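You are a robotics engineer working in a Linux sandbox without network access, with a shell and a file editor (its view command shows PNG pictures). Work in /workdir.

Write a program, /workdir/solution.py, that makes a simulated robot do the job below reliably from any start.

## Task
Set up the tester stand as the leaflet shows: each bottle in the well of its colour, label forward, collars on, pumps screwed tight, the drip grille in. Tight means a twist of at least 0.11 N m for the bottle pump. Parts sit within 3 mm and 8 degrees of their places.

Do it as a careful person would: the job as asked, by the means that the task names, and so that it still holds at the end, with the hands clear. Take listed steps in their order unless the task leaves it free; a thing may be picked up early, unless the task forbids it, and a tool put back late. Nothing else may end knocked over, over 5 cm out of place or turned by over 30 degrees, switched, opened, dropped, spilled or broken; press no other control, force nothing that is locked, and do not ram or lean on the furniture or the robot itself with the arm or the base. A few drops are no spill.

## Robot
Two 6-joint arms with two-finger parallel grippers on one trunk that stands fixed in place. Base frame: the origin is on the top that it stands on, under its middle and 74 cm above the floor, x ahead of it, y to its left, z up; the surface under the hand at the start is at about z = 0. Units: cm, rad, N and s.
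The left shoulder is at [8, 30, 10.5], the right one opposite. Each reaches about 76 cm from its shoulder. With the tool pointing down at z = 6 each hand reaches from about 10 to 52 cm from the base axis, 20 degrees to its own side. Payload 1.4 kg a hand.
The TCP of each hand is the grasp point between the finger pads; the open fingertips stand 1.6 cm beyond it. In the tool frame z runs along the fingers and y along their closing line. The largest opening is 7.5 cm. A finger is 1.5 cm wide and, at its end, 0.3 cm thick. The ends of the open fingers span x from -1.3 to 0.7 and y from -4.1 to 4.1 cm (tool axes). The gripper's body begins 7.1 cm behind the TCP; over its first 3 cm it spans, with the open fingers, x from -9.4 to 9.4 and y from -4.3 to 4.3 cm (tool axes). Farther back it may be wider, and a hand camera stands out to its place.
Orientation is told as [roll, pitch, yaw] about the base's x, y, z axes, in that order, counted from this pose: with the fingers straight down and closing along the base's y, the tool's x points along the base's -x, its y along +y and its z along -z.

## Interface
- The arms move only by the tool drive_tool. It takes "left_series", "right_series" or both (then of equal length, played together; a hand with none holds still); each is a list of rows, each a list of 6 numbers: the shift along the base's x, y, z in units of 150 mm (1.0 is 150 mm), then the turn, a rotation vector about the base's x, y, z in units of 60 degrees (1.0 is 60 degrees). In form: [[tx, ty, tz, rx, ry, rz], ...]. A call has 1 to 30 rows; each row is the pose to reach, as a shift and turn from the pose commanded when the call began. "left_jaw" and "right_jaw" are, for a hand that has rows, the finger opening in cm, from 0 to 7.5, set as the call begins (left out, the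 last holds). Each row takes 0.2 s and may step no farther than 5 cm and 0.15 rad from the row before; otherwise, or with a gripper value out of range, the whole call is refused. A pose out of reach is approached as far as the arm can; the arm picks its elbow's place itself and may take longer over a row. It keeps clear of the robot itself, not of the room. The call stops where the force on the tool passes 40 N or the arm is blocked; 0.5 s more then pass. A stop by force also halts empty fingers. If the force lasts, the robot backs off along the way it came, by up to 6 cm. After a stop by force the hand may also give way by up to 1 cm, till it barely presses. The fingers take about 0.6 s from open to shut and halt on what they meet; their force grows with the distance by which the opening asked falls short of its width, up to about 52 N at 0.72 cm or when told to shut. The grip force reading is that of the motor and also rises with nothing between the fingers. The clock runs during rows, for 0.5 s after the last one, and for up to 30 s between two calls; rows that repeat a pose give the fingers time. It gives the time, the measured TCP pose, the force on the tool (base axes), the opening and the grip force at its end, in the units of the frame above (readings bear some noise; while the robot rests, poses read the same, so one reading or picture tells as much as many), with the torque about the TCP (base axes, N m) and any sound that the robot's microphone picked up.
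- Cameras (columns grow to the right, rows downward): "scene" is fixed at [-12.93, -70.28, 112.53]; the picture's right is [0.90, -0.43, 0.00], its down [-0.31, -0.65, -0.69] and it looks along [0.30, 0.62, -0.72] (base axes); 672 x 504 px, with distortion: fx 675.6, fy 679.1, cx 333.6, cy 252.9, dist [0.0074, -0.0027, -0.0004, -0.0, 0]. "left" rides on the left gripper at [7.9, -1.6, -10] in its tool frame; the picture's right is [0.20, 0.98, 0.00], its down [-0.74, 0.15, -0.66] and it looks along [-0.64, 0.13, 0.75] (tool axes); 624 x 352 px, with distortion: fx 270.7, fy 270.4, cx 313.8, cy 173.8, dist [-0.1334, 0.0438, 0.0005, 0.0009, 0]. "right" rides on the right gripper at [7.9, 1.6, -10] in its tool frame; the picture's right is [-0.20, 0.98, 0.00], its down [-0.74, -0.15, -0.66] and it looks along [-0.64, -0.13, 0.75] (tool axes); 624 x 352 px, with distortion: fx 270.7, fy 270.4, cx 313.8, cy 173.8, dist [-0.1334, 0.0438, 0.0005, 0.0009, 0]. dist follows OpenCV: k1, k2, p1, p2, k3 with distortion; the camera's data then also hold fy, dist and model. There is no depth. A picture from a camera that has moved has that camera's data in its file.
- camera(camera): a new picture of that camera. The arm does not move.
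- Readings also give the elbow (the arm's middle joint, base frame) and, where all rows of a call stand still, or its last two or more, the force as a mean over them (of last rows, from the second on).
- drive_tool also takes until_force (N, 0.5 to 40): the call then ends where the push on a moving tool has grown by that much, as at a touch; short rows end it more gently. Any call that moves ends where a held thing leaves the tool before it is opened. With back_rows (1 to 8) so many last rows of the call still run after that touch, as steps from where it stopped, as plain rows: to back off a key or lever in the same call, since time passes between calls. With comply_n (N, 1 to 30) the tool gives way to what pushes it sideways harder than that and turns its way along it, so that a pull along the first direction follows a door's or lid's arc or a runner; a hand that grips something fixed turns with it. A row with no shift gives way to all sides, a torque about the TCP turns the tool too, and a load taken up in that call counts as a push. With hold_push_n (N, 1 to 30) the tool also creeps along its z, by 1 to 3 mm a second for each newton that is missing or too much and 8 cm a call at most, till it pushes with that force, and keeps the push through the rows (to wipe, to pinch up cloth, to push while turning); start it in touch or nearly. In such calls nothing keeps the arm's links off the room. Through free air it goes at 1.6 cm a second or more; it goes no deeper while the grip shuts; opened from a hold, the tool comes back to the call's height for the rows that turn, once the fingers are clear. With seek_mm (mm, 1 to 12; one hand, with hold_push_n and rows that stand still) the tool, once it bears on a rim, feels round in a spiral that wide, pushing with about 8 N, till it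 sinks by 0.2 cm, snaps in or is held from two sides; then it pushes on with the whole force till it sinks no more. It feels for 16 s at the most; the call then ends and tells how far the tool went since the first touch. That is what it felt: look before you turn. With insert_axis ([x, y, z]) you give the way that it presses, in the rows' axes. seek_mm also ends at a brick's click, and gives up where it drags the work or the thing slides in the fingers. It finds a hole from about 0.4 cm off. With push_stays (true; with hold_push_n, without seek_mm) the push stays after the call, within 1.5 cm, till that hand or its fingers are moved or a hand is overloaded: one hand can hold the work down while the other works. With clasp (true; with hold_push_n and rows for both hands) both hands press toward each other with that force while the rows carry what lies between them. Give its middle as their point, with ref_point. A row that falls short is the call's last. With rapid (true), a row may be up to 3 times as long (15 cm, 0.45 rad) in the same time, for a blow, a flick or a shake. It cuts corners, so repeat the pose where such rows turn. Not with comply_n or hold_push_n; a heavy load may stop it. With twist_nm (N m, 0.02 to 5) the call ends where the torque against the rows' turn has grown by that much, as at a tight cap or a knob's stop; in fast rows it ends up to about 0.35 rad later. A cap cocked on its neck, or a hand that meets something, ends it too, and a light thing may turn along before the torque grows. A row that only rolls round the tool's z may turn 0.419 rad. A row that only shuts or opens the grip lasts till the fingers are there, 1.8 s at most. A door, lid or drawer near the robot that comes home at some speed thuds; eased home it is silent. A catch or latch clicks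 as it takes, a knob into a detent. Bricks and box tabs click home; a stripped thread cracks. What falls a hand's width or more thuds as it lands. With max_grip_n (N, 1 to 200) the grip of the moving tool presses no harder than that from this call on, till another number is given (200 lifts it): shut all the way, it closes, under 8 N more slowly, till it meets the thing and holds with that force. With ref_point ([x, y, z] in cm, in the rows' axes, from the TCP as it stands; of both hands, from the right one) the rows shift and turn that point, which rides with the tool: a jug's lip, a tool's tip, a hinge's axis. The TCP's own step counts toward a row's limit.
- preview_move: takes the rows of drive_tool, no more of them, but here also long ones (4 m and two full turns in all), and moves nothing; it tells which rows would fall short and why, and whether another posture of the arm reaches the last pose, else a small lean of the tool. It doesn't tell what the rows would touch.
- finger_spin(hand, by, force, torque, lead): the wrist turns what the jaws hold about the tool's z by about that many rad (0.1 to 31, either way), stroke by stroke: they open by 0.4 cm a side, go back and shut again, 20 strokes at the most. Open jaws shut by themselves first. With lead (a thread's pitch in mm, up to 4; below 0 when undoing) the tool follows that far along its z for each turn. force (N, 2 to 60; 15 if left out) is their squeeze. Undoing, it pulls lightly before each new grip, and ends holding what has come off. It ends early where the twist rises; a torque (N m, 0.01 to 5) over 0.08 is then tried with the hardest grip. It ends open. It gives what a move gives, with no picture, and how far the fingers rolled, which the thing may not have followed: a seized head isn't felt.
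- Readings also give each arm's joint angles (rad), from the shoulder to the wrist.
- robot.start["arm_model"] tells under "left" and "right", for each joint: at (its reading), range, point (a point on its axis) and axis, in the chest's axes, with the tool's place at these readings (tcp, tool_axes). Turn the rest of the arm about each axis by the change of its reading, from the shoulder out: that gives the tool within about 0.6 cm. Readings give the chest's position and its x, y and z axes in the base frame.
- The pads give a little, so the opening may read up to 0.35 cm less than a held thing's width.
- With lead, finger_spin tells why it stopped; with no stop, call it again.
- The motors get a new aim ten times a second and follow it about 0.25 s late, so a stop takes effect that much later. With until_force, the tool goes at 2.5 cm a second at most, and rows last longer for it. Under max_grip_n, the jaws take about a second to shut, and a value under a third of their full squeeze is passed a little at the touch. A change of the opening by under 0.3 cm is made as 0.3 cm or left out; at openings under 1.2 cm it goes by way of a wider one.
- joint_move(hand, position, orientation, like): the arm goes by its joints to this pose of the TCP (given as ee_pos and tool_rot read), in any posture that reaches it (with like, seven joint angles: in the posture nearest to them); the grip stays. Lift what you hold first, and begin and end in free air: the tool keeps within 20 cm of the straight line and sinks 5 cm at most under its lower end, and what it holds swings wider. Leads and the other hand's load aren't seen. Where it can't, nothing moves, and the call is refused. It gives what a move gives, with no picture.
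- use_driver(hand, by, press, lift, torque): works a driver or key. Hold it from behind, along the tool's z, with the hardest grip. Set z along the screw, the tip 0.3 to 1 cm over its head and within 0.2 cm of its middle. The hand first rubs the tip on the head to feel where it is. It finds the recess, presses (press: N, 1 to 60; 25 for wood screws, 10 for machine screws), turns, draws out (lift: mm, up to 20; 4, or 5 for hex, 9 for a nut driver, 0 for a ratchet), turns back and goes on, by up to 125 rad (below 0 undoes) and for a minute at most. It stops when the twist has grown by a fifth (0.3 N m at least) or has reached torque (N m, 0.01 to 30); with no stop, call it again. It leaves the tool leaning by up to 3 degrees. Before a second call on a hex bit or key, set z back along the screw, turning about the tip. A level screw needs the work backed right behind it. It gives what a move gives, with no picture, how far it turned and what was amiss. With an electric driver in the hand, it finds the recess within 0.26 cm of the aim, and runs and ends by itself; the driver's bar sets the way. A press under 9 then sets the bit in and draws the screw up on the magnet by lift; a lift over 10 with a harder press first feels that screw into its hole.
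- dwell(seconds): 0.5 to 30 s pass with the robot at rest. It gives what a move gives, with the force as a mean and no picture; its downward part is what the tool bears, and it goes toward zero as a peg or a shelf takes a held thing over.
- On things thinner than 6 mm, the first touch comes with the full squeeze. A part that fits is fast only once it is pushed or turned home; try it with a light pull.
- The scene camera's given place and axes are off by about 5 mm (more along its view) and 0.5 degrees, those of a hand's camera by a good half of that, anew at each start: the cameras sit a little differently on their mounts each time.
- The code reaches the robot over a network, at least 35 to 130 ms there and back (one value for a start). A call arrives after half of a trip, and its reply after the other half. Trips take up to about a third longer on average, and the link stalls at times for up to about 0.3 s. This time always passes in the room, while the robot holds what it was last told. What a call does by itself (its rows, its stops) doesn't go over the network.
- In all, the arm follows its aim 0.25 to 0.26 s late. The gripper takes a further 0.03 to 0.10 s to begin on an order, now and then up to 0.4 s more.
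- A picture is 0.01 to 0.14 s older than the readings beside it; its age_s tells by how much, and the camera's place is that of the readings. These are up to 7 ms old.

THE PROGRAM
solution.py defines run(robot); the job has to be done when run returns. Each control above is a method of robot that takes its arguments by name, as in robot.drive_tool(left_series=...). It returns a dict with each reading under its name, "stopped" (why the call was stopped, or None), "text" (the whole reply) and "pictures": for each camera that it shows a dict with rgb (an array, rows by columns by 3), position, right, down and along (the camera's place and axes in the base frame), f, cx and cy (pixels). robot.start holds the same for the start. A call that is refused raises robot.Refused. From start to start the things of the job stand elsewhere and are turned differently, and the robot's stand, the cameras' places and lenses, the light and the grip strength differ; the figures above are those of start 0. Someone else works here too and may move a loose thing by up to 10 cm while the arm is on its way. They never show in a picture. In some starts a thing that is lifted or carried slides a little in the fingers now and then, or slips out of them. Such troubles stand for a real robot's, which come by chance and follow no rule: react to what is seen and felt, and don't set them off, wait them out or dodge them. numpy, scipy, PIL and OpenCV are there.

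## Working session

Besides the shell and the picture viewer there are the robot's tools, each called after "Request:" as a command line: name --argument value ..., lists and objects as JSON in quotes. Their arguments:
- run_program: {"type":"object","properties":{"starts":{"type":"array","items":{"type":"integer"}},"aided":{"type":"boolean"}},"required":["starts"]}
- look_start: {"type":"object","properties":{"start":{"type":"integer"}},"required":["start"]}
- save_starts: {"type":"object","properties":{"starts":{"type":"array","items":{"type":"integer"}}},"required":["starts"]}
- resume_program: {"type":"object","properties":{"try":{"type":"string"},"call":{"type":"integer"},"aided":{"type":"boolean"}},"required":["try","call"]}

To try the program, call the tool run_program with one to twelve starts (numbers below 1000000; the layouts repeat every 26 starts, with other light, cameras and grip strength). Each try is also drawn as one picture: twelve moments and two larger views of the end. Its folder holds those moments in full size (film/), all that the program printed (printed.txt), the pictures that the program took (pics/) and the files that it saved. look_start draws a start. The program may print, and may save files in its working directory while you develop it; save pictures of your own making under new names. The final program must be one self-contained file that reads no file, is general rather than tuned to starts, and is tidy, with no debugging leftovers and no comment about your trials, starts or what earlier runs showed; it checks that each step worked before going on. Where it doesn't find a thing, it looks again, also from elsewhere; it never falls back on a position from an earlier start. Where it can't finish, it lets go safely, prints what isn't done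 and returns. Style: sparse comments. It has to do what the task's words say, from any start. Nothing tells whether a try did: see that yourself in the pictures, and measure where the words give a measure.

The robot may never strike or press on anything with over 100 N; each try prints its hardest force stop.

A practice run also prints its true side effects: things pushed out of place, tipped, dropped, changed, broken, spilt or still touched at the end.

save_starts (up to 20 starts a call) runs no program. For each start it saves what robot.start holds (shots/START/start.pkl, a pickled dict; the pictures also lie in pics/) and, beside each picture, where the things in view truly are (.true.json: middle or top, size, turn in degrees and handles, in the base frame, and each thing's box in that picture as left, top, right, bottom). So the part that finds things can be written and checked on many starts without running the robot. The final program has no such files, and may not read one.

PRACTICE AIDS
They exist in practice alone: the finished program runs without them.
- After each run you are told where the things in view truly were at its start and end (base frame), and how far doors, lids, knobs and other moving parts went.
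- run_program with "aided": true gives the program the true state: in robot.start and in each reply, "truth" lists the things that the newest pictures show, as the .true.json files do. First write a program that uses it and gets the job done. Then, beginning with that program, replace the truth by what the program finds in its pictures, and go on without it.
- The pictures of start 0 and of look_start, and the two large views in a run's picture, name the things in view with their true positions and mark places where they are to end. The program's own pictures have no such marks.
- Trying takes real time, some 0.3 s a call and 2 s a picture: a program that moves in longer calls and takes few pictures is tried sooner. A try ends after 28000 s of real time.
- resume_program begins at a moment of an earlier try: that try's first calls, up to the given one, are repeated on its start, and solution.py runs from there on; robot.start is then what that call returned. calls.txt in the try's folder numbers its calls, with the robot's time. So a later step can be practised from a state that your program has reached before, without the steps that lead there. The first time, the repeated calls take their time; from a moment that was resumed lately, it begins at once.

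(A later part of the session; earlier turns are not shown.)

```bash
cd /workdir/dev; cat p8.py p9.py
```

```text
# ---------------------------------------------------------------- planning moves

# grip is the tool's pose in the thing's frame, target the thing's pose in the stand's frame
Move = namedtuple("Move", "cost thing arm grip opening width target final")
LIFT, HOP = 3.5 * EZ, 3.0
# things are put down only well within the table's edges: this part of it, in the stand's frame
WORKPLACE = np.array([(-48, -31), (46, 24)])


def stations(thing, tools, rise):
    """The tool at the thing, backed off it, and lifting it."""
    return np.array([tools, tools @ pose((0, 0, -thing.BACK)), shifted(tools, rise)])


def reach(arm, thing, tools, rise):
    """The postures at the stations, and what it costs to be so near the joints' ends."""
    q, margin = arm.solve(stations(thing, tools, rise))
    margin = np.where(np.abs(q - q[0]).max((0, -1)) < 1.0, margin.min(0), -1)
    return q, np.where(margin > 0.05, 0.12 / np.maximum(margin, 0.01) + 0.3 * np.maximum(np.abs(q[0, ..., 4]) - 0.9, 0), np.inf)


def tightness(room, q, opening, leeway):
    """What it costs to have so little room at the stations, and something between the camera and the fingers."""
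    balls, gap = gripper_balls(room.hand, opening), np.full(q.shape[1], FAR)
    for postures in (q[0], q[1], (q[0] + q[1]) / 2, q[2], (q[0] + q[2]) / 2):
        free = gap > 0.1
        gap[free] = np.minimum(gap[free], room.clearance(postures[free], balls, 0.75) + leeway[free])
    sight = np.linspace(balls[-1] * (1, 1, 1, 0.5), (0, 0, 4.5, 0), 8)[1:-2]
    blind = room.gaps(moved_balls(forward(room.hand, q[1]), sight)) < 0
    return np.where(gap > 0.1, 0.8 / np.clip(gap, 0.1, 1.5) - 0.53 + 3 * blind, np.inf)


def chain_costs(costs, stops, taking, lying, holding):
    """The least costs, from given ones on, of having a thing lie at each place and of having it in each hold."""
    for _ in range(3):
        holding = np.minimum(holding, (lying[:, None] + costs).min(0) + taking)
        lying = np.minimum(lying, (holding + costs).min(1) + stops)
    return lying, holding


class Planner(Lookout):
    """Chooses arms and grips, and spots on the table where a thing is put down to be taken anew."""

    def holder(self, thing):
        return next((arm for arm in self.arms.values() if arm.load is thing), None)

    def loose(self, *without):
        return [thing for thing in self.standing(self.stand, *self.fixtures, *without) if not thing.seated]

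    def gaps(self, thing, places, others):
        """How far the thing would be from the others at each place."""
        points = carry(places, thing.skin)
        return Room(None, others, []).gaps(np.concatenate([points, 0 * points[..., :1]], -1))

    def spots(self, thing, count):
        """Free places on the bare table, and what each costs for being near other things."""
        cells = self.cells[self.random.integers(len(self.cells), size=6 * count)]
        cells = cells + self.random.uniform(-1.7, 1.7, cells.shape)
        holder, rests = self.holder(thing), np.array([thing.resting(), thing.laid_down()])
        as_it_is = 1.0 if holder and holder.setbacks > 5 else 0.5 * (isinstance(thing, Bottle) and thing.tilt > 1.2)
        rests = rests[(self.random.random(len(cells)) < as_it_is).astype(int)]
        places = hinge(2, self.random.uniform(-PI, PI, len(cells)), cells * (1, 1, 0)) @ rests
        points = carry(places, thing.skin[::1 + len(thing.skin) // 16])
        local = carry(inv(self.stand.pose), points)[..., :2]
        out = np.array([norm(points[..., :2] - base[:2]) for base in (*BASES.values(), MAST[0])])
        reaches = out[:2].mean(2).min(0)
        keep = np.flatnonzero(self.is_bare(points).all(1) & (out.min((0, 2)) > 11) & (reaches < 54)
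                              & ((local > WORKPLACE[0]) & (local < WORKPLACE[1])).all((1, 2)))[:3 * count]
        gaps = self.gaps(thing, places[keep], self.standing(thing))
        costs = 0.8 * (FAR - gaps) + 0.15 * np.maximum(reaches[keep] - 42, 0)
        if holder and holder.setbacks > 2:
            costs += 0.2 * norm(places[keep, :2, 3] - holder.tool[:2, 3])
        return places[keep][gaps > 1.2][:count], costs[gaps > 1.2][:count]

    def first_move(self, thing, seats, spots, spot_costs, aside):
        """The first move of the cheapest chain to a seat; room for the hand is checked only where a good chain needs it."""
        holder, arms, grips = self.holder(thing), list(self.arms.values()), thing.grips()
        if holder:
            grips = Grips(*map(np.concatenate, zip(with_openings(inv(holder.grip)[None], holder.width, np.zeros(1)), grips)))
        places, count = np.r_[[thing.pose], seats, spots], len(grips.cost)
        sizes = 1, len(seats), len(spots)
        rises = np.repeat([self.way_out(thing), thing.hover * EZ, LIFT], sizes, 0)[:, None]
        tools = shifted(places, np.outer(np.repeat([0, 0.3, 0], sizes), EZ))[:, None] @ grips.tool
        q, costs = zip(*(reach(arm, thing, tools, rises) for arm in arms))
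        q, costs = np.concatenate(q, 2), np.concatenate(costs, 1)
        costs[1:1 + len(seats)] += np.tile(thing.seat_costs(grips.tool), 2)
        for arm, tool in thing.tried:
            costs[0].reshape(2, -1)[arms.index(arm)] += 4 * np.exp(-(norm(displacement(tool, tools[0]) / np.repeat([3, 0.4], 3))) ** 2)
        rooms = [self.room(arm, thing, alone=True) for arm in arms]
        taking = np.tile(HOP + grips.cost, 2)
        stops = np.r_[np.inf, np.full(len(seats), np.inf), spot_costs]
        start, held = np.repeat([np.inf if holder else 0, np.inf, np.inf], sizes), np.full(2 * count, np.inf)
        if holder:
            held[arms.index(holder) * count + np.arange(2)] = grips.cost[:2]
        ends = np.repeat([np.inf, 0, 20 if aside else np.inf], sizes)
        known = np.isinf(costs)
        for _ in range(60):
            before, into = chain_costs(costs, stops, taking, start, held)
            after, onward = chain_costs(costs, stops, taking, ends, np.full(2 * count, np.inf))
            after[1:1 + len(seats)] = np.inf if aside else 0
            first = held if holder else costs[0] + taking
            totals = first + costs + after[:, None]
            i, j = np.unravel_index(totals.argmin(), totals.shape)
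            if np.isinf(totals[i, j]):
                return None
            through = costs + np.minimum(before[:, None] + onward, into + after[:, None])
            through[0, j] = through[i, j] = 0
            through[known] = np.inf
            if through.min() > totals[i, j] + 1e-6 or (known[[0, i], j].all() and i <= len(seats)):
                break
            rows, holds = np.unravel_index(np.argsort(through, axis=None)[:min(150, np.isfinite(through).sum())], costs.shape)
            known[rows, holds] = True
            for side, opening in set(zip(holds // count, grips.opening[holds % count])):
                own = (holds // count == side) & (grips.opening[holds % count] == opening)
                for level, daring, part in ((self.level(thing), thing.daring, own & (rows == 0)), (0.0, 0.0, own & (rows > 0))):
                    rooms[side].ground = level
                    costs[rows[part], holds[part]] += tightness(rooms[side], q[:, rows[part], holds[part]], opening,
                                                                daring + 0.35 * np.isfinite(held[holds[part]]))
        else:
            return None
        return Move(totals[i, j], thing, arms[j // count], *(column[j % count] for column in (grips.tool, grips.opening, grips.width)),
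                    inv(self.stand.pose) @ places[i], i <= len(seats))

    def level(self, thing):
        """The table's height as the pictures of a thing on it give it."""
        return min(carry(thing.pose, thing.skin)[:, 2].min(), 0.0)

    def way_out(self, thing):
        """The shift that brings the thing free: upward, or sideways from under the rack."""
        if isinstance(thing, Pump) and thing.tilt < 0.5 and thing.pose[2, 3] > 6:
            return thing.hover * EZ
        if self.gaps(thing, shifted(thing.pose, LIFT)[None], self.fixtures)[0] > -0.7:
            return LIFT
        shifts = np.concatenate([circle(radius, 0.5, 24) for radius in range(2, 12)])
        places = shifted(thing.pose, shifts)
        gaps = np.minimum(self.gaps(thing, places, self.fixtures), 0.7) + np.minimum(self.gaps(thing, places, self.standing(thing)), 0)
        return shifts[np.argmax(gaps - 0.1 * norm(shifts))]

    def plan(self, thing, seats, aside=False):
        """A move that brings the thing to one of the seats or nearer to it; aside, only to a spot where it can wait."""
        others = self.loose(thing)
        if not aside:
            seats = seats[self.gaps(thing, seats, others) > 0.25]
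        if not len(seats):
            return None
        move = None if aside else self.first_move(thing, seats, seats[:0], [], aside)
        for _ in range(2):
            if move is None or (move.final and move.cost > (6 if self.holder(thing) else 6 + HOP)):
                move = self.first_move(thing, seats, *self.spots(thing, 110000 // len(thing.grips().cost)), aside) or move
        if move and not self.holder(thing):
            covered = self.gaps(thing, shifted(thing.pose, np.outer([1.0, 2.0, 3.0], EZ)), others).min() < -0.1
            move = move._replace(cost=move.cost + 6 * covered + 2 * thing.failures)
        return move


# ---------------------------------------------------------------- taking things and putting them in place

# where an opening is tried for, in units of its play: along the camera's view, and across it
BESIDE = ((0, 0), (0, 0), (-1, 0), (1, 0), (-2, 0), (2, 0), (0, 1), (0, -1))


def levelled(place, axes):
    """The place, turned about the vertical so that it matches those axes best."""
    match = axes[:2, :2] @ place[:2, :2].T
    return turned(place, math.atan2(match[1, 0] - match[0, 1], np.trace(match)) * EZ, place[:3, 3])


class Hands(Planner):
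    def back_off(self, arm, distance):
        """Draws the hand back along its fingers, or as nearly so as the arm can."""
        inward = unit((BASES[arm.hand] - arm.tool[:3, 3]) * (1, 1, 0))
        ways = unit(-arm.tool[:3, 2] + np.array([0 * EZ, 0.5 * EZ, 0.4 * inward, -0.4 * inward, 2 * EZ]))
        tools = shifted(arm.tool, distance * np.r_[ways, 0.6 * ways])
        margins = arm.solve(inv(arm.error) @ tools)[1]
        arm.line(tools[np.minimum(margins, 0.01).argmax()])

    def edge_away(self, arm):
        """Takes an arm that is hemmed in a little way toward more room."""
        room, count = self.room(arm), 200
        shifts = self.random.normal(0, 1.1, (count, 3)) + self.random.uniform(0, 3, (count, 2)) @ [EZ, -arm.tool[:3, 2]]
        q, margin = arm.solve(inv(arm.error) @ shifted(arm.tool @ pose(axes=rot(self.random.normal(0, 0.07, (count, 3)))), shifts))
        gaps = np.array([room.clearance(arm.q + share * (q - arm.q), arm.balls(), 0.5) for share in np.linspace(0, 1, 6)])
        worth = gaps[-1] + 5 * (gaps.min(0) - gaps[0]) + 3 * np.minimum(margin, 0.2) - 99 * ((margin < 0) | (travel(arm.q, q) > 6))
        if worth.max() > gaps[0, 0]:
            arm.glide([q[worth.argmax()]], 0.3)

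    def watch(self, arm, picture):
        """Makes sure that the load still lies in the hand as it did; a pump that doesn't is to be put down and taken anew."""
        grip = arm.grip
        self.see_load(arm, picture)
        slid = step_between(grip, arm.grip)
        if norm(slid[:3]) > 0.8 or norm(slid[3:5]) > 0.15 or abs(slid[5]) > 0.3:
            arm.setbacks += 2 * (isinstance(arm.load, Pump) and norm(slid[3:5]) > 0.2)
            raise Trouble(f"the {arm.load} has slid in the fingers")

    def has_risen(self, bottle, picture, rise):
        """Whether a seated bottle and its collar are rather seen that much above their seats."""
        parts = [part for part in self.seated((Bottle, Collar)) if norm((part.pose - bottle.pose)[:2, 3]) < 2]
        still, risen = (sum(Fit(part.draw, shifted(part.pose, up * EZ), [picture], (0.25, 0.25, 0.15, 0.03, 0.03, 0.02), (6, 4, 2),
                                covers=self.covers(*parts)).support for part in parts) for up in (0, rise))
        return risen > 1.2 * still + 5

    def withdraw(self, arm, shift):
        """Tells whether the load came away by that shift; a pump that has caught in its thread is lowered again."""
        for bottle in self.seated(Bottle):
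            if isinstance(arm.load, Pump) and norm((arm.tool @ arm.grip)[:3, 3] - point(bottle.pose, Pump.REST * EZ)) < 1.2:
                arm.line(shifted(arm.tool, 1.3 * EZ), 4)
                if self.has_risen(bottle, self.look(arm.hand), 1.3):
                    arm.line(shifted(arm.tool, -1.5 * EZ), 3, free=False)
                    return False
                shift = np.maximum(shift[2] - 1.3, 0) * EZ
        arm.line(shifted(arm.tool, shift), 6)
        return True

    def approach(self, move):
        """Brings the open fingers round the thing, looking at it twice on the way."""
        arm, thing = move.arm, move.thing
        self.go(arm, arm.solve(stations(thing, thing.pose @ move.grip, LIFT)[1])[0], move.opening)
        for back in (1.8, 0):
            planned = thing.pose
            if thing not in self.notice(self.look(arm.hand)) and not (thing.sure and (thing.failures > 1 or not back)):
                raise Trouble(f"the {thing} is not seen where it was")
            room, tool = self.room(arm, thing), thing.pose @ move.grip
            room.ground = self.level(thing) - 0.2
            q = arm.solve(inv(arm.error) @ tool[None])[0]
            if thing.pose[:3, 0] @ planned[:3, 0] < 0.9 and not isinstance(thing, Collar):
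                raise Trouble(f"the {thing} lies otherwise than it seemed")
            if arm.solve(tool)[1] < 0.01 or room.clearance(q, gripper_balls(arm.hand, move.opening), 1)[0] < -0.05 - thing.daring:
                raise Trouble(f"the {thing} can't be taken as planned")
            arm.line(tool @ pose((0, 0, -back)), 6)
        arm.settle(tool, 0.25, weights=(1, 1, 1.5))
        if norm(point(arm.tool, PADS) - point(tool, PADS)) > 0.7:
            self.back_off(arm, thing.BACK)
            raise Trouble(f"the {arm.hand} hand doesn't get to the {thing}")

    def release(self, arm, opening):
        back = arm.load.BACK
        arm.let_go(opening)
        self.back_off(arm, back)

    def pick(self, move):
        arm, thing = move.arm, move.thing
        thing.tried.append((arm, thing.pose @ move.grip))
        self.approach(move)
        grip = inv(arm.tool) @ thing.pose
        arm.jaws(0, thing.SQUEEZE)
        arm.load, arm.grip, arm.span, arm.sharp, arm.setbacks = thing, squeezed(thing, grip), arm.width, 0.8, 0
        arm.seized = arm.grip
        if not max(move.width - 0.45, 0.12) < arm.span < move.width + 0.45:
            self.release(arm, move.opening)
            self.doubt(thing)
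            raise Trouble(f"the fingers closed to {arm.span:.1f} cm on the {thing}")
        if self.withdraw(arm, self.way_out(thing)):
            self.watch(arm, self.look(arm.hand))
        else:
            thing.seated = True
            self.release(arm, move.opening)

    def height(self, arm, seat):
        return (arm.tool @ arm.grip - seat)[2, 3]

    def hover(self, arm, target, bottle, height, within):
        """Holds the load that high over its target, as the hand's camera sees both; gives the target in the base frame."""
        thing = arm.load
        on_neck = isinstance(thing, Pump) and height < 4
        lowest = circle(1.2, 0, 4) if bottle and height < 4 else thing.skin[thing.skin[:, 2] < thing.skin[:, 2].min() + 0.01]
        for k in range(4):
            picture = self.look(arm.hand, bottle)
            if not on_neck:
                self.watch(arm, picture)
            seat = levelled(self.stand.pose @ target, arm.tool @ arm.grip) if bottle else self.stand.pose @ target
            tool, marks = shifted(seat, height * EZ) @ inv(arm.grip), carry(arm.grip, np.r_[lowest, [4 * EZ]])
            if arm.miss(tool, marks) < within * (1 + 0.25 * k):
                break
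            arm.settle(tool, 0.7 * within, marks)
        return seat

    def sink(self, arm, seat, height):
        """Lowers the load step by step, with a light push where it sticks; tells whether it got there."""
        start = self.height(arm, seat)
        for level in np.linspace(start, height, 2 + int(max(start - height, 0) / 1.5))[1:]:
            for push in (0, 0.6):
                arm.line(shifted(seat, (level - push) * EZ) @ inv(arm.grip), 3, free=False)
                behind = self.height(arm, seat) - max(level, 0)
                if not 0.35 < behind < 0.95:
                    break
            if behind > 0.42:
                return False
        return True

    def pass_gate(self, arm, target, bottle, gate):
        """Takes the load through one opening; where it is held up, lifts it and tries beside."""
        along = unit(-arm.tool[:3, 0] * (1, 1, 0) + arm.tool[:3, 2] * (1, 1, 0)) @ self.stand.pose[:3, :3]
        seat = levelled(self.stand.pose @ target, arm.tool @ arm.grip) if bottle else self.stand.pose @ target
        for ahead, across in BESIDE:
            arm.line(shifted(seat, (gate.entry + 0.5) * EZ) @ inv(arm.grip), 4)
            offset = gate.play * (ahead * along + across * np.cross(EZ, along))
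            seat = self.hover(arm, shifted(target, offset), bottle, gate.entry + 0.4, 0.5 * gate.play)
            if self.sink(arm, seat, gate.inside) or not self.withdraw(arm, (gate.entry + 0.5 - self.height(arm, seat)) * EZ):
                return seat
        arm.setbacks += 2
        raise Trouble(f"the {arm.load} doesn't go in")

    def insert(self, arm, target, bottle):
        """Takes the load to its seat, or else straight out again."""
        thing, seat = arm.load, self.stand.pose @ target
        try:
            for gate in thing.GATES:
                seat = self.pass_gate(arm, target, bottle, gate)
            if gate.inside > thing.RELEASE + 0.2:
                self.sink(arm, seat, thing.RELEASE)
        except Trouble:
            if self.withdraw(arm, max(thing.hover - self.height(arm, seat), 0) * EZ):
                raise
        return levelled(self.stand.pose @ target, arm.tool @ arm.grip) if bottle else self.stand.pose @ target

    def put(self, move, bottle):
        """Brings the load to the move's target, a seat or a spot on the table, and lets it go there."""
        arm, thing = move.arm, move.thing
        above = shifted(self.stand.pose @ move.target, thing.hover * EZ if move.final else LIFT)
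        tilt = max(thing.tilt, angle_between(above[:3, 2], EZ), 0.2) + 0.3
        self.go(arm, arm.solve(above @ inv(arm.grip))[0], upright=(arm.grip[:3, 2], tilt) if isinstance(thing, Bottle) else None)
        picture = self.look(arm.hand, bottle)
        self.watch(arm, picture)
        if move.final:
            place = self.insert(arm, move.target, bottle)
        else:
            self.notice(picture)
            place = self.stand.pose @ move.target
            if self.gaps(thing, place[None], self.standing())[0] < 0.5:
                raise Trouble(f"the spot for the {thing} is taken")
            self.sink(arm, place, -0.7)
            arm.line(shifted(arm.tool, 0.1 * EZ), 3, free=False)
        thing.pose, thing.spread, thing.tried = place, np.diag(np.square(thing.SPREAD)) / 8, []
        self.release(arm, move.opening)
        return self.look(arm.hand, bottle)
```

```bash
cd /workdir/dev; cat pa.py pb.py
```

```text
# ---------------------------------------------------------------- screwing the pumps down

YAW_STEP, LEANS, WIDE = 5 * DEG, np.arange(0, 46, 5) * DEG, 7.3
# the grip in N, the rad a row, and the twist in N m that ends the stroke
Stroke = namedtuple("Stroke", "squeeze pace twist")
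RUNNING, TIGHTENING, UNDOING = Stroke(25, 0.11, 0.15), Stroke(45, 0.035, 0.25), Stroke(45, 0.07, 0.3)


def over_head(pump, yaws, leans, lift=0.0):
    """Tool poses that have the pump's head between the pads, from above."""
    yaws, leans = np.broadcast_arrays(np.atleast_1d(yaws), leans)
    return shifted(pinching(leaning(yaws, leans), 0 * yaws, 2.35 + lift), point(pump.pose, 3 * EZ) - 3 * EZ)


def outward(arm, thing):
    return math.atan2(*(thing.centre - BASES[arm.hand])[1::-1])


def heading(arm, thing):
    """The tool's yaw, counted on from the way that the arm points."""
    return outward(arm, thing) + wrap(math.atan2(-arm.tool[0, 1], arm.tool[1, 1]) - outward(arm, thing))


class Fitter(Hands):
    def see_pump(self, arm, pump, bottle, rolled=0.0):
        """Looks at a pump on its bottle, after the fingers have rolled that far, and counts how far it has been wound."""
        picture, before = self.look(arm.hand, bottle), yaw_of(pump.pose)
        pump.pose = levelled(bottle.pose @ pose((Pump.REST - 0.3) * EZ), pump.pose @ flat(0, 0, rolled))

        def fit():
            return Fit(pump.draw, pump.pose, [picture], (0.3, 0.3, 0.4, 0.02, 0.02, 0.02), (10, 6, 3, 2), covers=self.covers(pump))

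        rough = fit()
        if rough.quality > 0.3:
            pump.pose = rough.pose @ flat(0, 0, spout_turn(picture, rough.pose, set(self.of_kind(Pump)) - {pump}))
        pump.wound -= 0.6 * rolled + wrap(yaw_of(pump.pose) - before - 0.6 * rolled)
        if rough.quality <= 0.3:
            raise Trouble("the pump is not seen on its bottle")
        pump.pose = levelled(fit().pose, pump.pose)

    def room_round(self, arm, pump, bottle, q):
        return self.room(arm, pump, bottle, alone=True).clearance(q, gripper_balls(arm.hand, WIDE))

    def stroke_for(self, arm, pump, bottle, turn):
        """The most of that turn that the arm can give the pump in one go, its fingers clear of the spout: turn, first yaw, lean."""
        middle = outward(arm, pump)
        leans, yaws = grid(LEANS, middle - np.sign(turn) * np.arange(-28, 29) * YAW_STEP).T
        tools = over_head(pump, yaws, leans)
        q, margin = arm.solve(np.array([tools, shifted(tools, 0.6 * EZ)]))
        free = margin.min(0) > 0.04
        free[free] = self.room_round(arm, pump, bottle, q[0, free]) > 0.25
        free = free.reshape(len(LEANS), -1)
        runs = np.zeros(free.shape)
        for k in range(1, runs.shape[1]):
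            runs[:, k] = (runs[:, k - 1] + YAW_STEP) * free[:, k] * free[:, k - 1]
        gaps = pump.spout_gaps(inv(pump.pose) @ tools, 2.7)
        lengths = np.minimum(runs.ravel(), min(abs(turn), 3.3)) * (gaps > 0.25)
        k = np.argmax((lengths > 0) + lengths - 0.5 * leans + 0.3 * np.minimum(gaps, 0.6)
                      - 0.02 * np.abs(yaws - middle + 0.5 * np.sign(turn) * lengths))
        return np.sign(turn) * lengths[k], yaws[k], leans[k]

    def straddle(self, arm, pump, bottle, yaw, lean):
        """Brings the open fingers round the pump's head, at that yaw and lean."""
        if norm(point(arm.tool, PADS) - point(pump.pose, 3 * EZ)) < 1.5:
            now = np.array([heading(arm, pump), angle_between(arm.tool[:3, 2], -EZ)])
            shares = np.linspace(0, 1, 3 + int(norm((yaw, lean) - now) / 0.13))[1:]
            tools = over_head(pump, *(now + np.outer(shares, (yaw, lean) - now)).T, 0.3 * (shares < 1))
            path, margin = arm.solve(inv(arm.error) @ tools)
            if margin.min() > 0 and self.room_round(arm, pump, bottle, path).min() > 0:
                return arm.follow(path)
            self.back_off(arm, 3)
        q, margin = arm.solve(over_head(pump, yaw, lean + np.arange(5) * 0.12, 2.6))
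        self.go(arm, q[np.minimum(margin, self.room_round(arm, pump, bottle, q) / 4).clip(max=0.06).argmax()], WIDE)
        self.see_pump(arm, pump, bottle)
        arm.line(over_head(pump, yaw, lean)[0], 4)

    def turn_pump(self, arm, pump, bottle, turn, stroke):
        """Gives the pump one stroke of at most that turn; tells whether the twist ended it."""
        turn, yaw, lean = self.stroke_for(arm, pump, bottle, turn)
        if not turn:
            raise Trouble(f"the {arm.hand} hand can't turn the pump")
        self.straddle(arm, pump, bottle, yaw, lean)
        self.see_pump(arm, pump, bottle)
        if pump.spout_gaps(inv(pump.pose) @ over_head(pump, yaw, lean), 2.7)[0] < 0.05:
            return False
        arm.settle(over_head(pump, yaw, lean)[0], 0.2)
        arm.jaws(0, stroke.squeeze)
        axis, stopped = point(pump.pose, 3 * EZ), None
        if abs(arm.width - 2.7) < 0.3:
            tools = [shifted(turned(arm.tool, angle * EZ, axis), max(angle / (1 if turn < 0 else 20), -0.3) * EZ)
                     for angle in np.linspace(0, turn, 2 + int(abs(turn) / stroke.pace))[1:]]
            stopped = arm.send(arm.lead(arm.solve(inv(arm.error) @ np.array(tools))[0])[0], twist_nm=stroke.twist)
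        rolled, held = heading(arm, pump) - yaw, abs(arm.width - 2.7) < 0.3
        arm.let_go(WIDE)
        self.see_pump(arm, pump, bottle, rolled)
        return held and "torque" in (stopped or "")

    def screw(self, pump, bottle):
        """Runs the pump down its thread and tightens it; one that binds early is turned back, to be begun anew."""
        arm = max(self.arms.values(), key=lambda arm: np.dot(self.stroke_for(arm, pump, bottle, -PI), (-1, 0, -1))
                  - 0.4 * arm.parked + self.random.uniform(0, pump.failures))
        stops = 0
        for _ in range(24):
            left = Pump.THREAD - pump.wound
            firm = abs(left) < 0.6 or (stops > 0 and left < 0.3 * Pump.THREAD)
            turn = 0.9 if firm else left - 0.3 if left > 0 else PI
            stopped = self.turn_pump(arm, pump, bottle, -turn, TIGHTENING if firm else RUNNING)
            stops = stops + 1 if stopped else 0
            pump.tight = firm and stops > (1 if abs(Pump.THREAD - pump.wound) < 0.3 else 3)
            if pump.tight or stops > 3 or pump.wound > Pump.THREAD + 3 * PI:
                break
        for _ in range(5 if stops > 3 and not pump.tight else 0):
            if pump.wound > 0.3:
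                self.turn_pump(arm, pump, bottle, pump.wound, UNDOING)
        self.back_off(arm, 3)
        if pump.wound > Pump.THREAD + 3 * PI and not pump.tight:
            pump.seated, pump.wound = False, 0.0
        if not pump.tight:
            raise Trouble("the pump doesn't run down its thread")


# ---------------------------------------------------------------- the job

ORDER = Grille, Bottle, Collar, Pump
COUNTS = {Grille: 1, Bottle: 4, Collar: 4, Pump: 4}
PATIENCE = 24


class Job(Fitter):
    subject = None

    def bottle_under(self, place):
        return min(self.seated(Bottle), key=lambda bottle: norm((bottle.pose - place)[:2, 3]))

    def seats(self, thing):
        """The thing's places in the finished stand that are still empty."""
        if isinstance(thing, Grille):
            places = hinge(2, np.array([0, PI]), Stand.TROUGH)
        elif isinstance(thing, Bottle):
            places = pose(Stand.WELLS[[self.stand.colours.index(thing.colour)]])
        else:
            taken = [point(inv(self.stand.pose), other.centre) for other in self.seated(type(thing))]
            places = np.concatenate([hinge(2, np.arange(24) * PI / 12, well + (Pump.REST if isinstance(thing, Pump) else Bottle.SHOULDER) * EZ)
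                                     for well in Stand.WELLS if all(abs(other[0] - well[0]) > 3 for other in taken)])
        return self.stand.pose @ places

    def due(self):
        """The kind of thing that the leaflet wants next."""
        return next((kind for kind in ORDER if len(self.seated(kind)) < COUNTS[kind]), None)

    def move_for(self, thing):
        unread = isinstance(thing, Bottle) and thing.label < LEGIBLE
        return self.plan(thing, self.seats(thing), aside=unread or not isinstance(thing, self.due()))

    def choose(self):
        """The cheapest move for a thing that is due, else for a thing that is in its way."""
        things = [thing for thing in self.loose() if isinstance(thing, self.due()) and thing.sure]
        tried = list(things)
        while things:
            moves = [move for move in map(self.move_for, things) if move]
            if moves:
                return min(moves, key=lambda move: move.cost)
            needed = [(thing, np.r_[[thing.pose], self.seats(thing)[::6] if isinstance(thing, self.due()) else [thing.pose]]) for thing in things]
            for near in (0.4, 3.0):
                things = [other for other in self.loose(*tried) if other.sure
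                          and any(self.gaps(thing, places, [other]).min() < near for thing, places in needed)]
                if things:
                    break
            tried += things
        for thing in tried:
            thing.failures += 1
            if thing.failures % 3 == 0:
                self.doubt(thing)
        return None

    def in_seat(self, thing, picture):
        """Whether the picture shows the thing in the seat that its pose names, and where it is; None if it isn't seen."""
        seat, covers = thing.pose, self.covers(thing)
        starts = [align_grille(picture, seat) if isinstance(thing, Grille) else seat]
        if not isinstance(thing, Grille):
            starts += [nudged(seat, np.r_[0, 0, thing.GATES[-1].entry, tilt]) for tilt in circle(0.15, 0, 4)]
        fits = [fit_thing(thing, picture, [start], (0.4, 0.4, 0.5, 0.1, 0.1, 0.1), 0.6, covers, start) for start in starts]
        fit = max(fits, key=lambda fit: fit.support * (1.15 if fit is fits[0] else 1))
        marks = thing.skin[thing.skin[:, 2] >= 0]
        off = carry(fit.pose, marks) - carry(levelled(seat, fit.pose) if isinstance(thing, (Collar, Pump)) else seat, marks)
        if fit.quality < 0.3 or fit.support < 6:
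            return None, seat
        return bool(np.abs(off[:, 2]).max() < thing.PROUD and norm(off[:, :2].mean(0)) < thing.ASTRAY), fit.pose

    def confirm(self, thing, picture=None):
        """Tells whether the thing is in its seat, looking from elsewhere too if it doesn't seem so; else notes where it is."""
        bottle = self.bottle_under(thing.pose) if isinstance(thing, (Collar, Pump)) else None
        marks = carry(thing.pose, thing.skin[thing.skin[:, 2] >= 0][::3] * 1.2) + 0.4 * EZ
        thing.seated, visited, found = True, [], []
        for _ in range(3):
            if picture is None:
                arm, q = self.best_view(self.arms.values(), marks, lambda scales, _: np.minimum(scales, 14) ** 2, visited)
                visited.append(q)
                self.go(arm, q, 7.5)
                picture = self.look(arm.hand, bottle)
            seated, place = self.in_seat(thing, picture)
            if seated and isinstance(thing, Pump):
                thing.pose = levelled(thing.pose, place @ flat(0, 0, spout_turn(picture, place, set(self.of_kind(Pump)) - {thing})))
            if seated:
                return True
            picture = None
            found += [place] * (seated is not None)
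            if len(found) == 2:
                break
        if found:
            thing.pose, thing.seated = found[-1], False
        else:
            self.doubt(thing)
        return False

    def deliver(self, thing):
        move = self.move_for(thing) if self.holder(thing).setbacks < 3 else None
        move = move or self.plan(thing, self.seats(thing), aside=True)
        if not move:
            raise Trouble(f"there is no place for the {thing} as it is held")
        bottle = self.bottle_under(self.stand.pose @ move.target) if move.final and isinstance(thing, (Collar, Pump)) else None
        picture = self.put(move, bottle)
        if not move.final:
            if thing not in self.notice(picture) or (isinstance(thing, Bottle) and thing.label < LEGIBLE):
                self.doubt(thing)
        elif not self.confirm(thing, picture):
            raise Trouble(f"the {thing} is not in its seat")

    def undone(self):
        counts = {f"{kind.__name__.lower()}(s) not in place": COUNTS[kind] - len(self.seated(kind)) for kind in ORDER}
        counts["pump(s) not tight"] = sum(not pump.tight for pump in self.seated(Pump))
        return {what: count for what, count in counts.items() if count}

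    def step(self):
        """Puts down the thing that is held, or screws down a pump, or takes the next thing."""
        self.subject = next((arm.load for arm in self.arms.values() if arm.load), None)
        if self.subject:
            return self.deliver(self.subject)
        self.subject = next((pump for pump in self.seated(Pump) if not pump.tight), None)
        if self.subject:
            return self.screw(self.subject, self.bottle_under(self.subject.pose))
        if any(kind in (Bottle, self.due()) for kind, _ in self.missing()):
            self.park_both()
            self.notice(self.look("scene"))
            self.search(Bottle, self.due(), pictures=6)
        move = self.choose()
        if not move:
            self.look_again()
            raise Trouble(f"no {self.due().__name__.lower()} can be taken")
        self.subject = move.thing
        self.pick(move)

    def park_both(self):
        for arm in sorted(self.arms.values(), key=lambda arm: arm.parked):
            self.park(arm)

    def look_again(self):
        """Looks for what is missing, in the empty seats too."""
        kind = self.due()
        self.search(*ORDER, pictures=8)
        for colour in [colour for other, colour in self.missing() if other is kind]:
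            for place in self.seats(kind(np.eye(4), colour))[::24]:
                thing = kind(place, colour)
                if (kind, colour) in self.missing() and self.confirm(thing):
                    thing.sure, thing.merit = True, 10.0
                    self.things.append(thing)

    def regain(self, arm):
        """The load has slipped: what still hangs in the fingers is to be put down near by, what is gone is to be looked for."""
        thing, pads = arm.load, point(arm.tool, PADS)
        if arm.width < 0.6 or (isinstance(thing, Bottle) and pads[2] < Bottle.MOUTH + 1):
            thing.pose = flat(*pads[:2]) @ thing.resting()
            self.doubt(thing)
            return self.release(arm, 7.5)
        if isinstance(thing, Bottle) and arm.width < 2.5:
            arm.grip = arm.seized = inv(arm.tool) @ flat(*pads[:2], yaw_of(arm.tool @ arm.grip), pads[2] - 10.6)
        arm.span, arm.sharp, arm.setbacks = arm.width, 1.0, arm.setbacks + 3
        self.see_load(arm, self.look(arm.hand))

    def recover(self, trouble):
        """Takes note of what went wrong, and of what has left the fingers."""
        if self.subject:
            self.subject.failures += 1
            if self.subject.failures % 4 == 0 and self.subject in self.loose():
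                self.doubt(self.subject)
        for arm in self.arms.values():
            arm.setbacks += 1
            if arm.load and abs(arm.width - arm.span) > min(0.25, 0.5 * arm.span):
                self.regain(arm)
        if isinstance(trouble, HemmedIn):
            self.edge_away(trouble.arm)

    def attempt(self, action, tries=1):
        """Tells whether the action went through, at one of so many tries."""
        mishaps = Trouble, ValueError, self.robot.Refused
        for _ in range(tries):
            try:
                action()
                return True
            except mishaps as trouble:
                print(trouble)
                with contextlib.suppress(*mishaps):
                    self.recover(trouble)
        return False

    def work(self):
        """Goes on step by step for as long as the job gets nearer to its end."""
        fewest, patience = math.inf, PATIENCE
        while self.undone() and patience:
            self.attempt(self.step)
            left = sum(self.undone().values()) + COUNTS[Pump] - len(self.seated(Pump))
            fewest, patience = min(left, fewest), PATIENCE if left < fewest else patience - 1

    def review(self):
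        """The grille is the one part that nothing holds down."""
        for grille in self.seated(Grille):
            self.confirm(grille)

    def finish(self):
        """Puts down what is still held and takes both hands clear."""
        for arm in self.arms.values():
            if arm.load:
                arm.setbacks += 3
                self.deliver(arm.load)
        self.park_both()


def run(robot):
    job = Job(robot)
    if job.attempt(job.get_bearings, 2) and job.attempt(job.calibrate_both, 4):
        job.attempt(lambda: job.search(*ORDER), 3)
        job.work()
        if not job.undone():
            job.attempt(job.review, 2)
            job.work()
        job.attempt(job.finish, 10)
    for what, count in job.undone().items():
        print(f"Not done: {count} {what}")
    if not job.undone():
        print("The tester stand is set up.")
```

```bash
cd /workdir/dev; cat p5.py
```

```text
# ---------------------------------------------------------------- spotting things in a picture

AREA = np.array([(-35, -95), (90, 95)])


def fit_thing(thing, picture, starts, spread, reach, covers=None, prior=None):
    """The best fit from several starts; reach is how far off, in cm, the nearest start may be."""
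    def fit(start, pixels):
        return Fit(thing.draw, start, [picture], spread, pixels, start if prior is None else prior, covers)

    def merit(fit):
        return fit.support * math.sqrt(fit.quality) * thing.odds(fit.pose) - 0.5 * fit.strain ** 2

    first = float(np.clip(round(reach * picture.scale(starts[0][:3, 3])), 2, min(24, thing.FINEST)))
    rough = [r for r in (first, round(first / 2), round(first / 4)) if r > 3] + [min(first, 3)]
    best = max((fit(start, rough) for start in starts), key=merit)
    if prior is None and best.quality > 0.25:
        best = max([best] + [fit(other, rough[-3:]) for other in thing.variants(best.pose)], key=merit)
    best = fit(best.pose, (2, 2))
    if isinstance(thing, Grille):
        shift = count_slots(picture, best.pose, covers) or 0
        best.pose = best.pose @ pose(shift * (prior is None or abs(shift) < 3) * EX)
    return best


def blobs(picture, paint, free, z, areas):
    """Patches of a paint whose size would be within areas (square cm) at the height z: their middle pixels."""
    mask = ((picture.mask(paint) > 0.5) & free).astype(np.uint8)
    found = []
    for contour in cv2.findContours(cv2.morphologyEx(mask, cv2.MORPH_CLOSE, np.ones((3, 3))), cv2.RETR_EXTERNAL, cv2.CHAIN_APPROX_SIMPLE)[0]:
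        moments = cv2.moments(cv2.convexHull(contour))
        if moments["m00"] >= 6:
            uv = np.array([moments["m10"], moments["m01"]]) / moments["m00"]
            area = moments["m00"] / picture.scale(picture.on_level(uv, z)[0]) ** 2
            if areas[0] < area < areas[1]:
                found.append((area, uv))
    return [uv for _, uv in sorted(found, key=lambda item: -item[0])]


def guess_stands(picture):
    """The stand's likeliest places, by its purple top and its row of tags."""
    xs, ys, offsets = np.arange(-5, 80, 0.5), np.arange(-70, 70, 0.5), np.arange(-19, 19.1, 0.5)
    uv = picture.project(grid(xs, ys, [Stand.TOP])).reshape(len(xs), len(ys), 2)
    purple, tags = sample(picture.mask("purple"), uv), sample(picture.mask("tag"), uv)
    top = np.where(picture.shows(uv), np.maximum(purple, tags) - 0.4, 0).astype(np.float32)
    found = []
    for yaw in np.arange(-177, 0, 3) * DEG:
        x, y = (grid(offsets, offsets) @ rot(EZ * yaw)[:2, :2]).T.reshape(2, len(offsets), -1)
        inside = (np.abs(x) < Stand.LENGTH) & (np.abs(y) < Stand.DEPTH)
        tag = inside & (np.abs(x % 8.2 - 4.1) < 2.3) & (np.abs(y - Stand.TAGS[0, 1]) < 0.5)
        score = cv2.filter2D(top, -1, 1.0 * inside) + cv2.filter2D(tags, -1, 6.0 * tag - 0.7 * inside)
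        i, j = np.unravel_index(score.argmax(), score.shape)
        found.append((score[i, j], flat(xs[i], ys[j], yaw)))
    return [place for _, place in sorted(found, key=lambda item: -item[0])[:3]]


def guess_bottles(picture, free, colour, floors):
    """Patches of the colour, each as a bottle that stands and as one that lies or leans."""
    turn, slope, level = grid(np.arange(24) * PI / 12, np.array([-15, 0, 15, 35, 55]) * DEG, [0, Stand.TOP]).T
    axes = rot(np.outer(turn, EZ)) @ rot(np.outer(PI / 2 - slope, EX))
    inner = np.r_[grid([-1.6, 1.6], [-1.2, 1.2], [0.4, 2, 5, 8.3]), grid([0], [0], [9.5, 10.2, 11, 11])]
    paint = cv2.morphologyEx(picture.mask("any " + colour), cv2.MORPH_CLOSE, np.ones((5, 5)))
    for uv in blobs(picture, colour, free, 5.5, (4, 90)):
        yield [flat(*picture.on_level(uv, z)[0, :2], yaw) for z in (5, 3, 7.5) for yaw in np.arange(3) * PI / 3], Bottle.SPREAD
        middles = picture.on_level(np.tile(uv, (len(turn), 1)), 2 + 4 * np.abs(np.sin(slope)) + level)
        places = pose(middles, axes) @ pose(-4.8 * EZ)
        scores = sample(paint, picture.project(carry(places, inner))).mean(1) - 0.15 * np.abs(slope) - 0.02 * level
        yield [places[k] @ flat(0, 0, yaw) for k in np.argsort(-scores)[:7] for yaw in (0, PI / 2)], (2, 2, 1.2, 0.2, 0.2, 0.2)


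def guess_collars(picture, free, colour, floors):
    for uv in blobs(picture, "yellow", free, 0.5, (0.6, 30)):
        yield [pose(spot + shift - 0.6 * EZ) for spot in floors(picture, uv, 0.6)
               for shift in np.r_[[0 * EX], circle(1.3, 0, 4)]], Collar.SPREAD


def pump_attitudes(turns, slopes, rolls):
    """A pump's axes when its tube points that way and rises by slope, its spout rolled from straight down."""
    turn, slope, roll = grid(turns, slopes, rolls).T
    return rot(np.outer(turn, EZ)) @ rot(np.outer(-PI / 2 - slope, EY)) @ rot(np.outer(roll + PI, EZ))


def from_above(picture, step, z):
    """A grid over the table, and its pixels."""
    xs, ys = (np.arange(*ends, step) for ends in AREA.T)
    return xs, ys, picture.project(grid(xs, ys, [z])).reshape(len(xs), len(ys), 2)


def guess_pumps(picture, free, colour, floors):
    """Black lumps of a pump head's size, each with the attitudes that best explain a white tube."""
    xs, ys, uv = from_above(picture, 0.4, 1.6)
    black = sample(cv2.morphologyEx(picture.mask("black"), cv2.MORPH_CLOSE, np.ones((3, 3))) * free, uv)
    lumps = cv2.GaussianBlur(black, (0, 0), 2.4) - 0.9 * cv2.GaussianBlur(black, (0, 0), 7)
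    i, j = np.nonzero((lumps >= cv2.dilate(lumps, np.ones((7, 7)))) & (lumps > 0.2))
    slopes = np.array([3.5, -22, -10, 18, 33]) * DEG
    axes = pump_attitudes(np.arange(72) * 5 * DEG, slopes, [0])
    level, tube = np.arange(len(axes)) % len(slopes) == 0, np.outer(np.linspace(2.6, 8.8, 12), -EZ)
    white = cv2.dilate(picture.mask("white"), np.ones((3, 3))) * free
    for k in np.argsort(-lumps[i, j])[:14]:
        starts = []
        for middle in floors(picture, uv[i[k], j[k]], 1.6):
            across = axes_from(middle - picture.pose[:3, 3], EX + 0.3 * EY)
            middles = middle + np.r_[[0 * EX], circle(0.5, 0, 6), circle(1, 0, 8)] @ across.T
            scores = sample(white, picture.project(carry(pose(middles[:, None], axes), tube))).mean(-1)
            scores -= 0.12 * norm(middles - middle)[:, None]
            if scores.max() > 0.2 or lumps[i[k], j[k]] > 0.4:
                best = [np.unravel_index((scores - 9 * skip).argmax(), scores.shape) for skip in (~level, level)]
                starts += [pose(middles[m], axes[n]) @ flat(0, 0, roll, -2.0) for m, n in best for roll in (-1.35, 1.35)]
        if starts:
            yield starts, Pump.SPREAD


def slot_contrast(picture, places, slots, rows):
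    """For each place, slot and group of rows, how much darker the slot is than the bars beside it; nan out of view."""
    uv = picture.project(carry(places, grid(np.r_[slots - 0.5, slots[-1] + 0.5, slots], np.ravel(rows), [Grille.TOP])))
    shade = np.where(picture.shows(uv), sample(picture.mask("shade"), uv), np.nan)
    bars, gaps = np.split(shade.reshape(len(places), -1, *np.shape(rows)).mean(3), [len(slots) + 1], 1)
    return gaps - np.maximum(bars[:, 1:], bars[:, :-1])


def best_run(gains, reach):
    """The row of gains, and the shift along it, at which a grille's slots gain most."""
    sums = np.lib.stride_tricks.sliding_window_view(np.nan_to_num(gains), len(Grille.SLOTS), axis=1).sum(2)
    row, shift = np.unravel_index((sums - 0.003 * np.abs(np.arange(-reach, reach + 1))).argmax(), sums.shape)
    return row, shift - reach


def strip_contrast(picture, place, slots):
    """For each slot, how much the bars on both sides of it differ in tone from the ground beside the grille."""
    bars = np.r_[slots - 0.5, slots[-1] + 0.5]
    uv = picture.project(carry(place, grid(bars, np.r_[-3.4:-2.7:0.3, -0.8:0.9:0.8, 2.8:3.5:0.3], [Grille.TOP])))
    tones = np.where(picture.shows(uv)[:, None], np.log(sample(picture.rgb, uv) + 0.05), np.nan).reshape(len(bars), 3, 3, 3).mean(2)
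    apart = np.fmin(norm(tones[:, 1] - tones[:, 0]), norm(tones[:, 1] - tones[:, 2]))
    return np.minimum(apart[1:], apart[:-1])


def count_slots(picture, place, covers):
    """How many slots farther on the grille truly lies, or None where neither of its ends is plain to see."""
    slots, eye = np.arange(-36.0, 37), point(inv(place), picture.pose[:3, 3])
    contrast, apart = slot_contrast(picture, place[None], slots, [np.linspace(-1, 1, 7)])[0, :, 0], strip_contrast(picture, place, slots)
    covered = covers.block(picture.pose[:3, 3], carry(place, grid(slots, [0], [Grille.TOP])))
    contrast[covered] = apart[covered] = np.nan
    shares = np.clip(contrast / ndimage.maximum_filter1d(np.maximum(np.nan_to_num(contrast), 0.08), 5), 0, 1)
    beyond = (slots * (slots - eye[0]) > 0) * np.nan_to_num(apart)
    shares = np.maximum(shares, np.where(np.abs(slots) < 17, beyond / np.maximum(ndimage.maximum_filter1d(beyond, 5), 0.7), 0))
    shift = best_run(np.minimum(shares[None, 3:-3], 0.7) - 0.35, 20)[1]
    for side in (-1, 1):
        last = 36 + shift + 13 * side
        inner, outer = last - side * np.arange(3), last + side * np.arange(1, 3)
        pitch = norm(np.diff(picture.project(carry(place, grid(slots[last] + (-0.5, 0.5), [0], [Grille.TOP]))), axis=0))
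        striped = contrast[inner].min() > 0.13 and contrast[outer].max() < 0.25 * contrast[inner].min() and not beyond[outer].min() > 0.5
        toned = beyond[inner].min() > 0.4 and apart[outer].max() < 0.4 * beyond[inner].min() and contrast[outer].max() < 0.08
        if (striped and pitch > 3.8) or (toned and pitch > 2.8):
            return shift
    return None


def align_grille(picture, place, sideways=0.3, turn=0.025, lengthwise=0, depth=1.2):
    """The place near a guess at which a grille's slots match the picture best."""
    phases, slots = np.arange(-0.4, 0.5, 0.2), np.arange(-13.0 - lengthwise, 14 + lengthwise)

    def best(steps, rows):
        places = place @ pose(steps[:, :3] + Grille.TOP * EZ, rot(steps[:, 3:])) @ pose(-Grille.TOP * EZ)
        gains = np.sqrt(np.clip(slot_contrast(picture, places, slots, rows), 0, 0.5)).mean(2) - 0.2
        k, shift = best_run(gains - 0.004 * norm(steps * (1, 1, 1, 15, 15, 15))[:, None], lengthwise)
        return places[k] @ pose(shift * EX)

    def in_plane(side, angle):
        return grid(phases, np.arange(-side, side + 0.01, 0.15 + 0.15 * (side > 0.5)), [0], [0], [0], np.linspace(-angle, angle, 7))

    place = best(in_plane(sideways, turn), [[-1.3], [0], [1.3]])
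    toward = unit(point(inv(place), picture.pose[:3, 3]) * (0, 1, 1) - Grille.TOP * EZ)
    along, nearer, pitch = grid(phases, np.arange(-depth, depth + 0.01, 0.15), np.arange(-0.047 * depth, 0.05 * depth, 0.007)).T
    place = best(np.c_[np.outer(along, EX) + np.outer(nearer, toward), np.outer(pitch, np.cross(EX, toward))], [[-0.5, 0.5]])
    return best(in_plane(0.3, 0.025), [[-1.3], [0], [1.3]])


def guess_grilles(picture, free, colour, floors):
    """Stretches that are striped at the pitch of a grille's slots, each as a grille that lies level and as one that may not."""
    offsets, turns = grid(*[np.arange(-11.5, 12) / 4] * 2), np.arange(36) * PI / 36
    waves = (np.exp(2j * PI * offsets @ [np.cos(turns), np.sin(turns)]) * (norm(offsets) < 3)[:, None]).astype(np.complex64)
    found = []
    for level in (0.0, Stand.TOP - 0.3):
        xs, ys, uv = from_above(picture, 0.25, level + Grille.TOP)
        shade, valid = sample(picture.mask("shade"), uv), sample(free.astype(np.float32), uv) > 0.99
        ripple = np.clip(shade - cv2.GaussianBlur(shade, (0, 0), 2), -0.12, 0.12) * cv2.erode(valid.astype(np.uint8), np.ones((5, 5)))
        windows = np.lib.stride_tricks.sliding_window_view(ripple, (24, 24))[::6, ::6]
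        i, j = np.nonzero(valid[12::6, 12::6][:windows.shape[0], :windows.shape[1]])
        strength = np.abs(windows[i, j].reshape(-1, 576) @ waves)
        found += [(strength[k].max(), flat(xs[6 * i[k] + 12], ys[6 * j[k] + 12], turns[strength[k].argmax()], level))
                  for k in (np.argsort(-strength.max(1))[:30] if len(i) else ()) if strength[k].max() > 2.5]
    taken = []
    for _, place in sorted(found, key=lambda item: -item[0]):
        middle = point(place, Grille.TOP * EZ)
        fitting = any(abs(spot[2] - middle[2]) < 1 for spot in floors(picture, picture.project(middle), Grille.TOP))
        if fitting and len(taken) < 3 and all(norm(middle - other) > 14 or middle[2] != other[2] for other in taken):
            taken.append(middle)
            place = align_grille(picture, place, 1.8, 0.1, 15)
            yield [place], Grille.SPREAD
            if len(taken) == 1 and picture.scale(middle) > 7:
                yield [align_grille(picture, place, 0.6, 0.05, 4, 3.3)], (0.4, 0.4, 0.6, 0.15, 0.15, 0.05)


GUESSES = {Bottle: guess_bottles, Collar: guess_collars, Pump: guess_pumps, Grille: guess_grilles}


def label_evidence(picture, bottle, covers):
    """Above 0 where the picture shows the label on the side where it should be, below 0 on the other side."""
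    evidence = 0.0
    for side in (-1, 1):
        marks = carry(bottle.pose, grid(np.linspace(-1.3, 1.3, 5), [1.8 * side], np.linspace(4.2, 7.7, 6)))
        facing = side * bottle.pose[:3, 1] @ unit(picture.pose[:3, 3] - marks.mean(0))
        uv = picture.project(marks)
        top = picture.project(carry(bottle.pose, grid([-1.4, 0, 1.4], [1.6 * side], [8.7])))
        seen = picture.shows(uv) & ~covers.block(picture.pose[:3, 3], marks)
        if facing > 0.2 and seen.mean() > 0.6 and picture.shows(top).any():
            hue = (PAINTS[bottle.colour][0]) * DEG
            angle, saturation = picture.chroma
            tint = (saturation * np.cos(angle * DEG - hue)).astype(np.float32)
            share = np.median(sample(tint, uv[seen])) / max(sample(tint, top[picture.shows(top)]).max(), 0.1)
            evidence += side * np.clip(share - 0.42, -0.3, 0.3) * min(facing, 0.6) * min(picture.scale(marks[0]), 12)
    return evidence


def spout_turn(picture, place, others):
    """By how much the spout points otherwise than thought, going by where it stands out black from the head."""
    edges, turns = Edges(picture, inv(picture.pose) @ place), np.arange(-90, 90) * 2 * DEG
    uv = edges.pixels(carry(hinge(2, turns), grid(np.linspace(1.5, 2.8, 6), [-0.3, 0, 0.3], [3.45, 4.0]))).reshape(-1, 2)
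    mask = picture.hidden.copy()
    picture.hide(carry(place, np.r_[Pump.HEAD, Pump.CAP]), 2, mask)
    for other in others:
        picture.hide(carry(other.pose, np.r_[Pump.SPOUT, Pump.HEAD, Pump.CAP]), 3, mask)
    scores = ((sample(picture.mask("black"), uv) - 0.5) * (sample(mask, uv, 1.0) < 0.01)).reshape(len(turns), -1).mean(1)
    near = np.abs(turns) < 0.35
    if scores[near].max() < -0.05 or (scores[near].max() < 0.5 * scores.max() and scores[len(turns) // 2] < -0.1):
        near = np.abs(wrap(turns - turns[scores.argmax()])) < 0.35
    weights = np.maximum(scores - 0.6 * scores[near].max(), 0) * near
    return float(np.angle(weights @ np.exp(1j * turns))) if scores[near].max() > 0.2 or not near[len(turns) // 2] else 0.0
```

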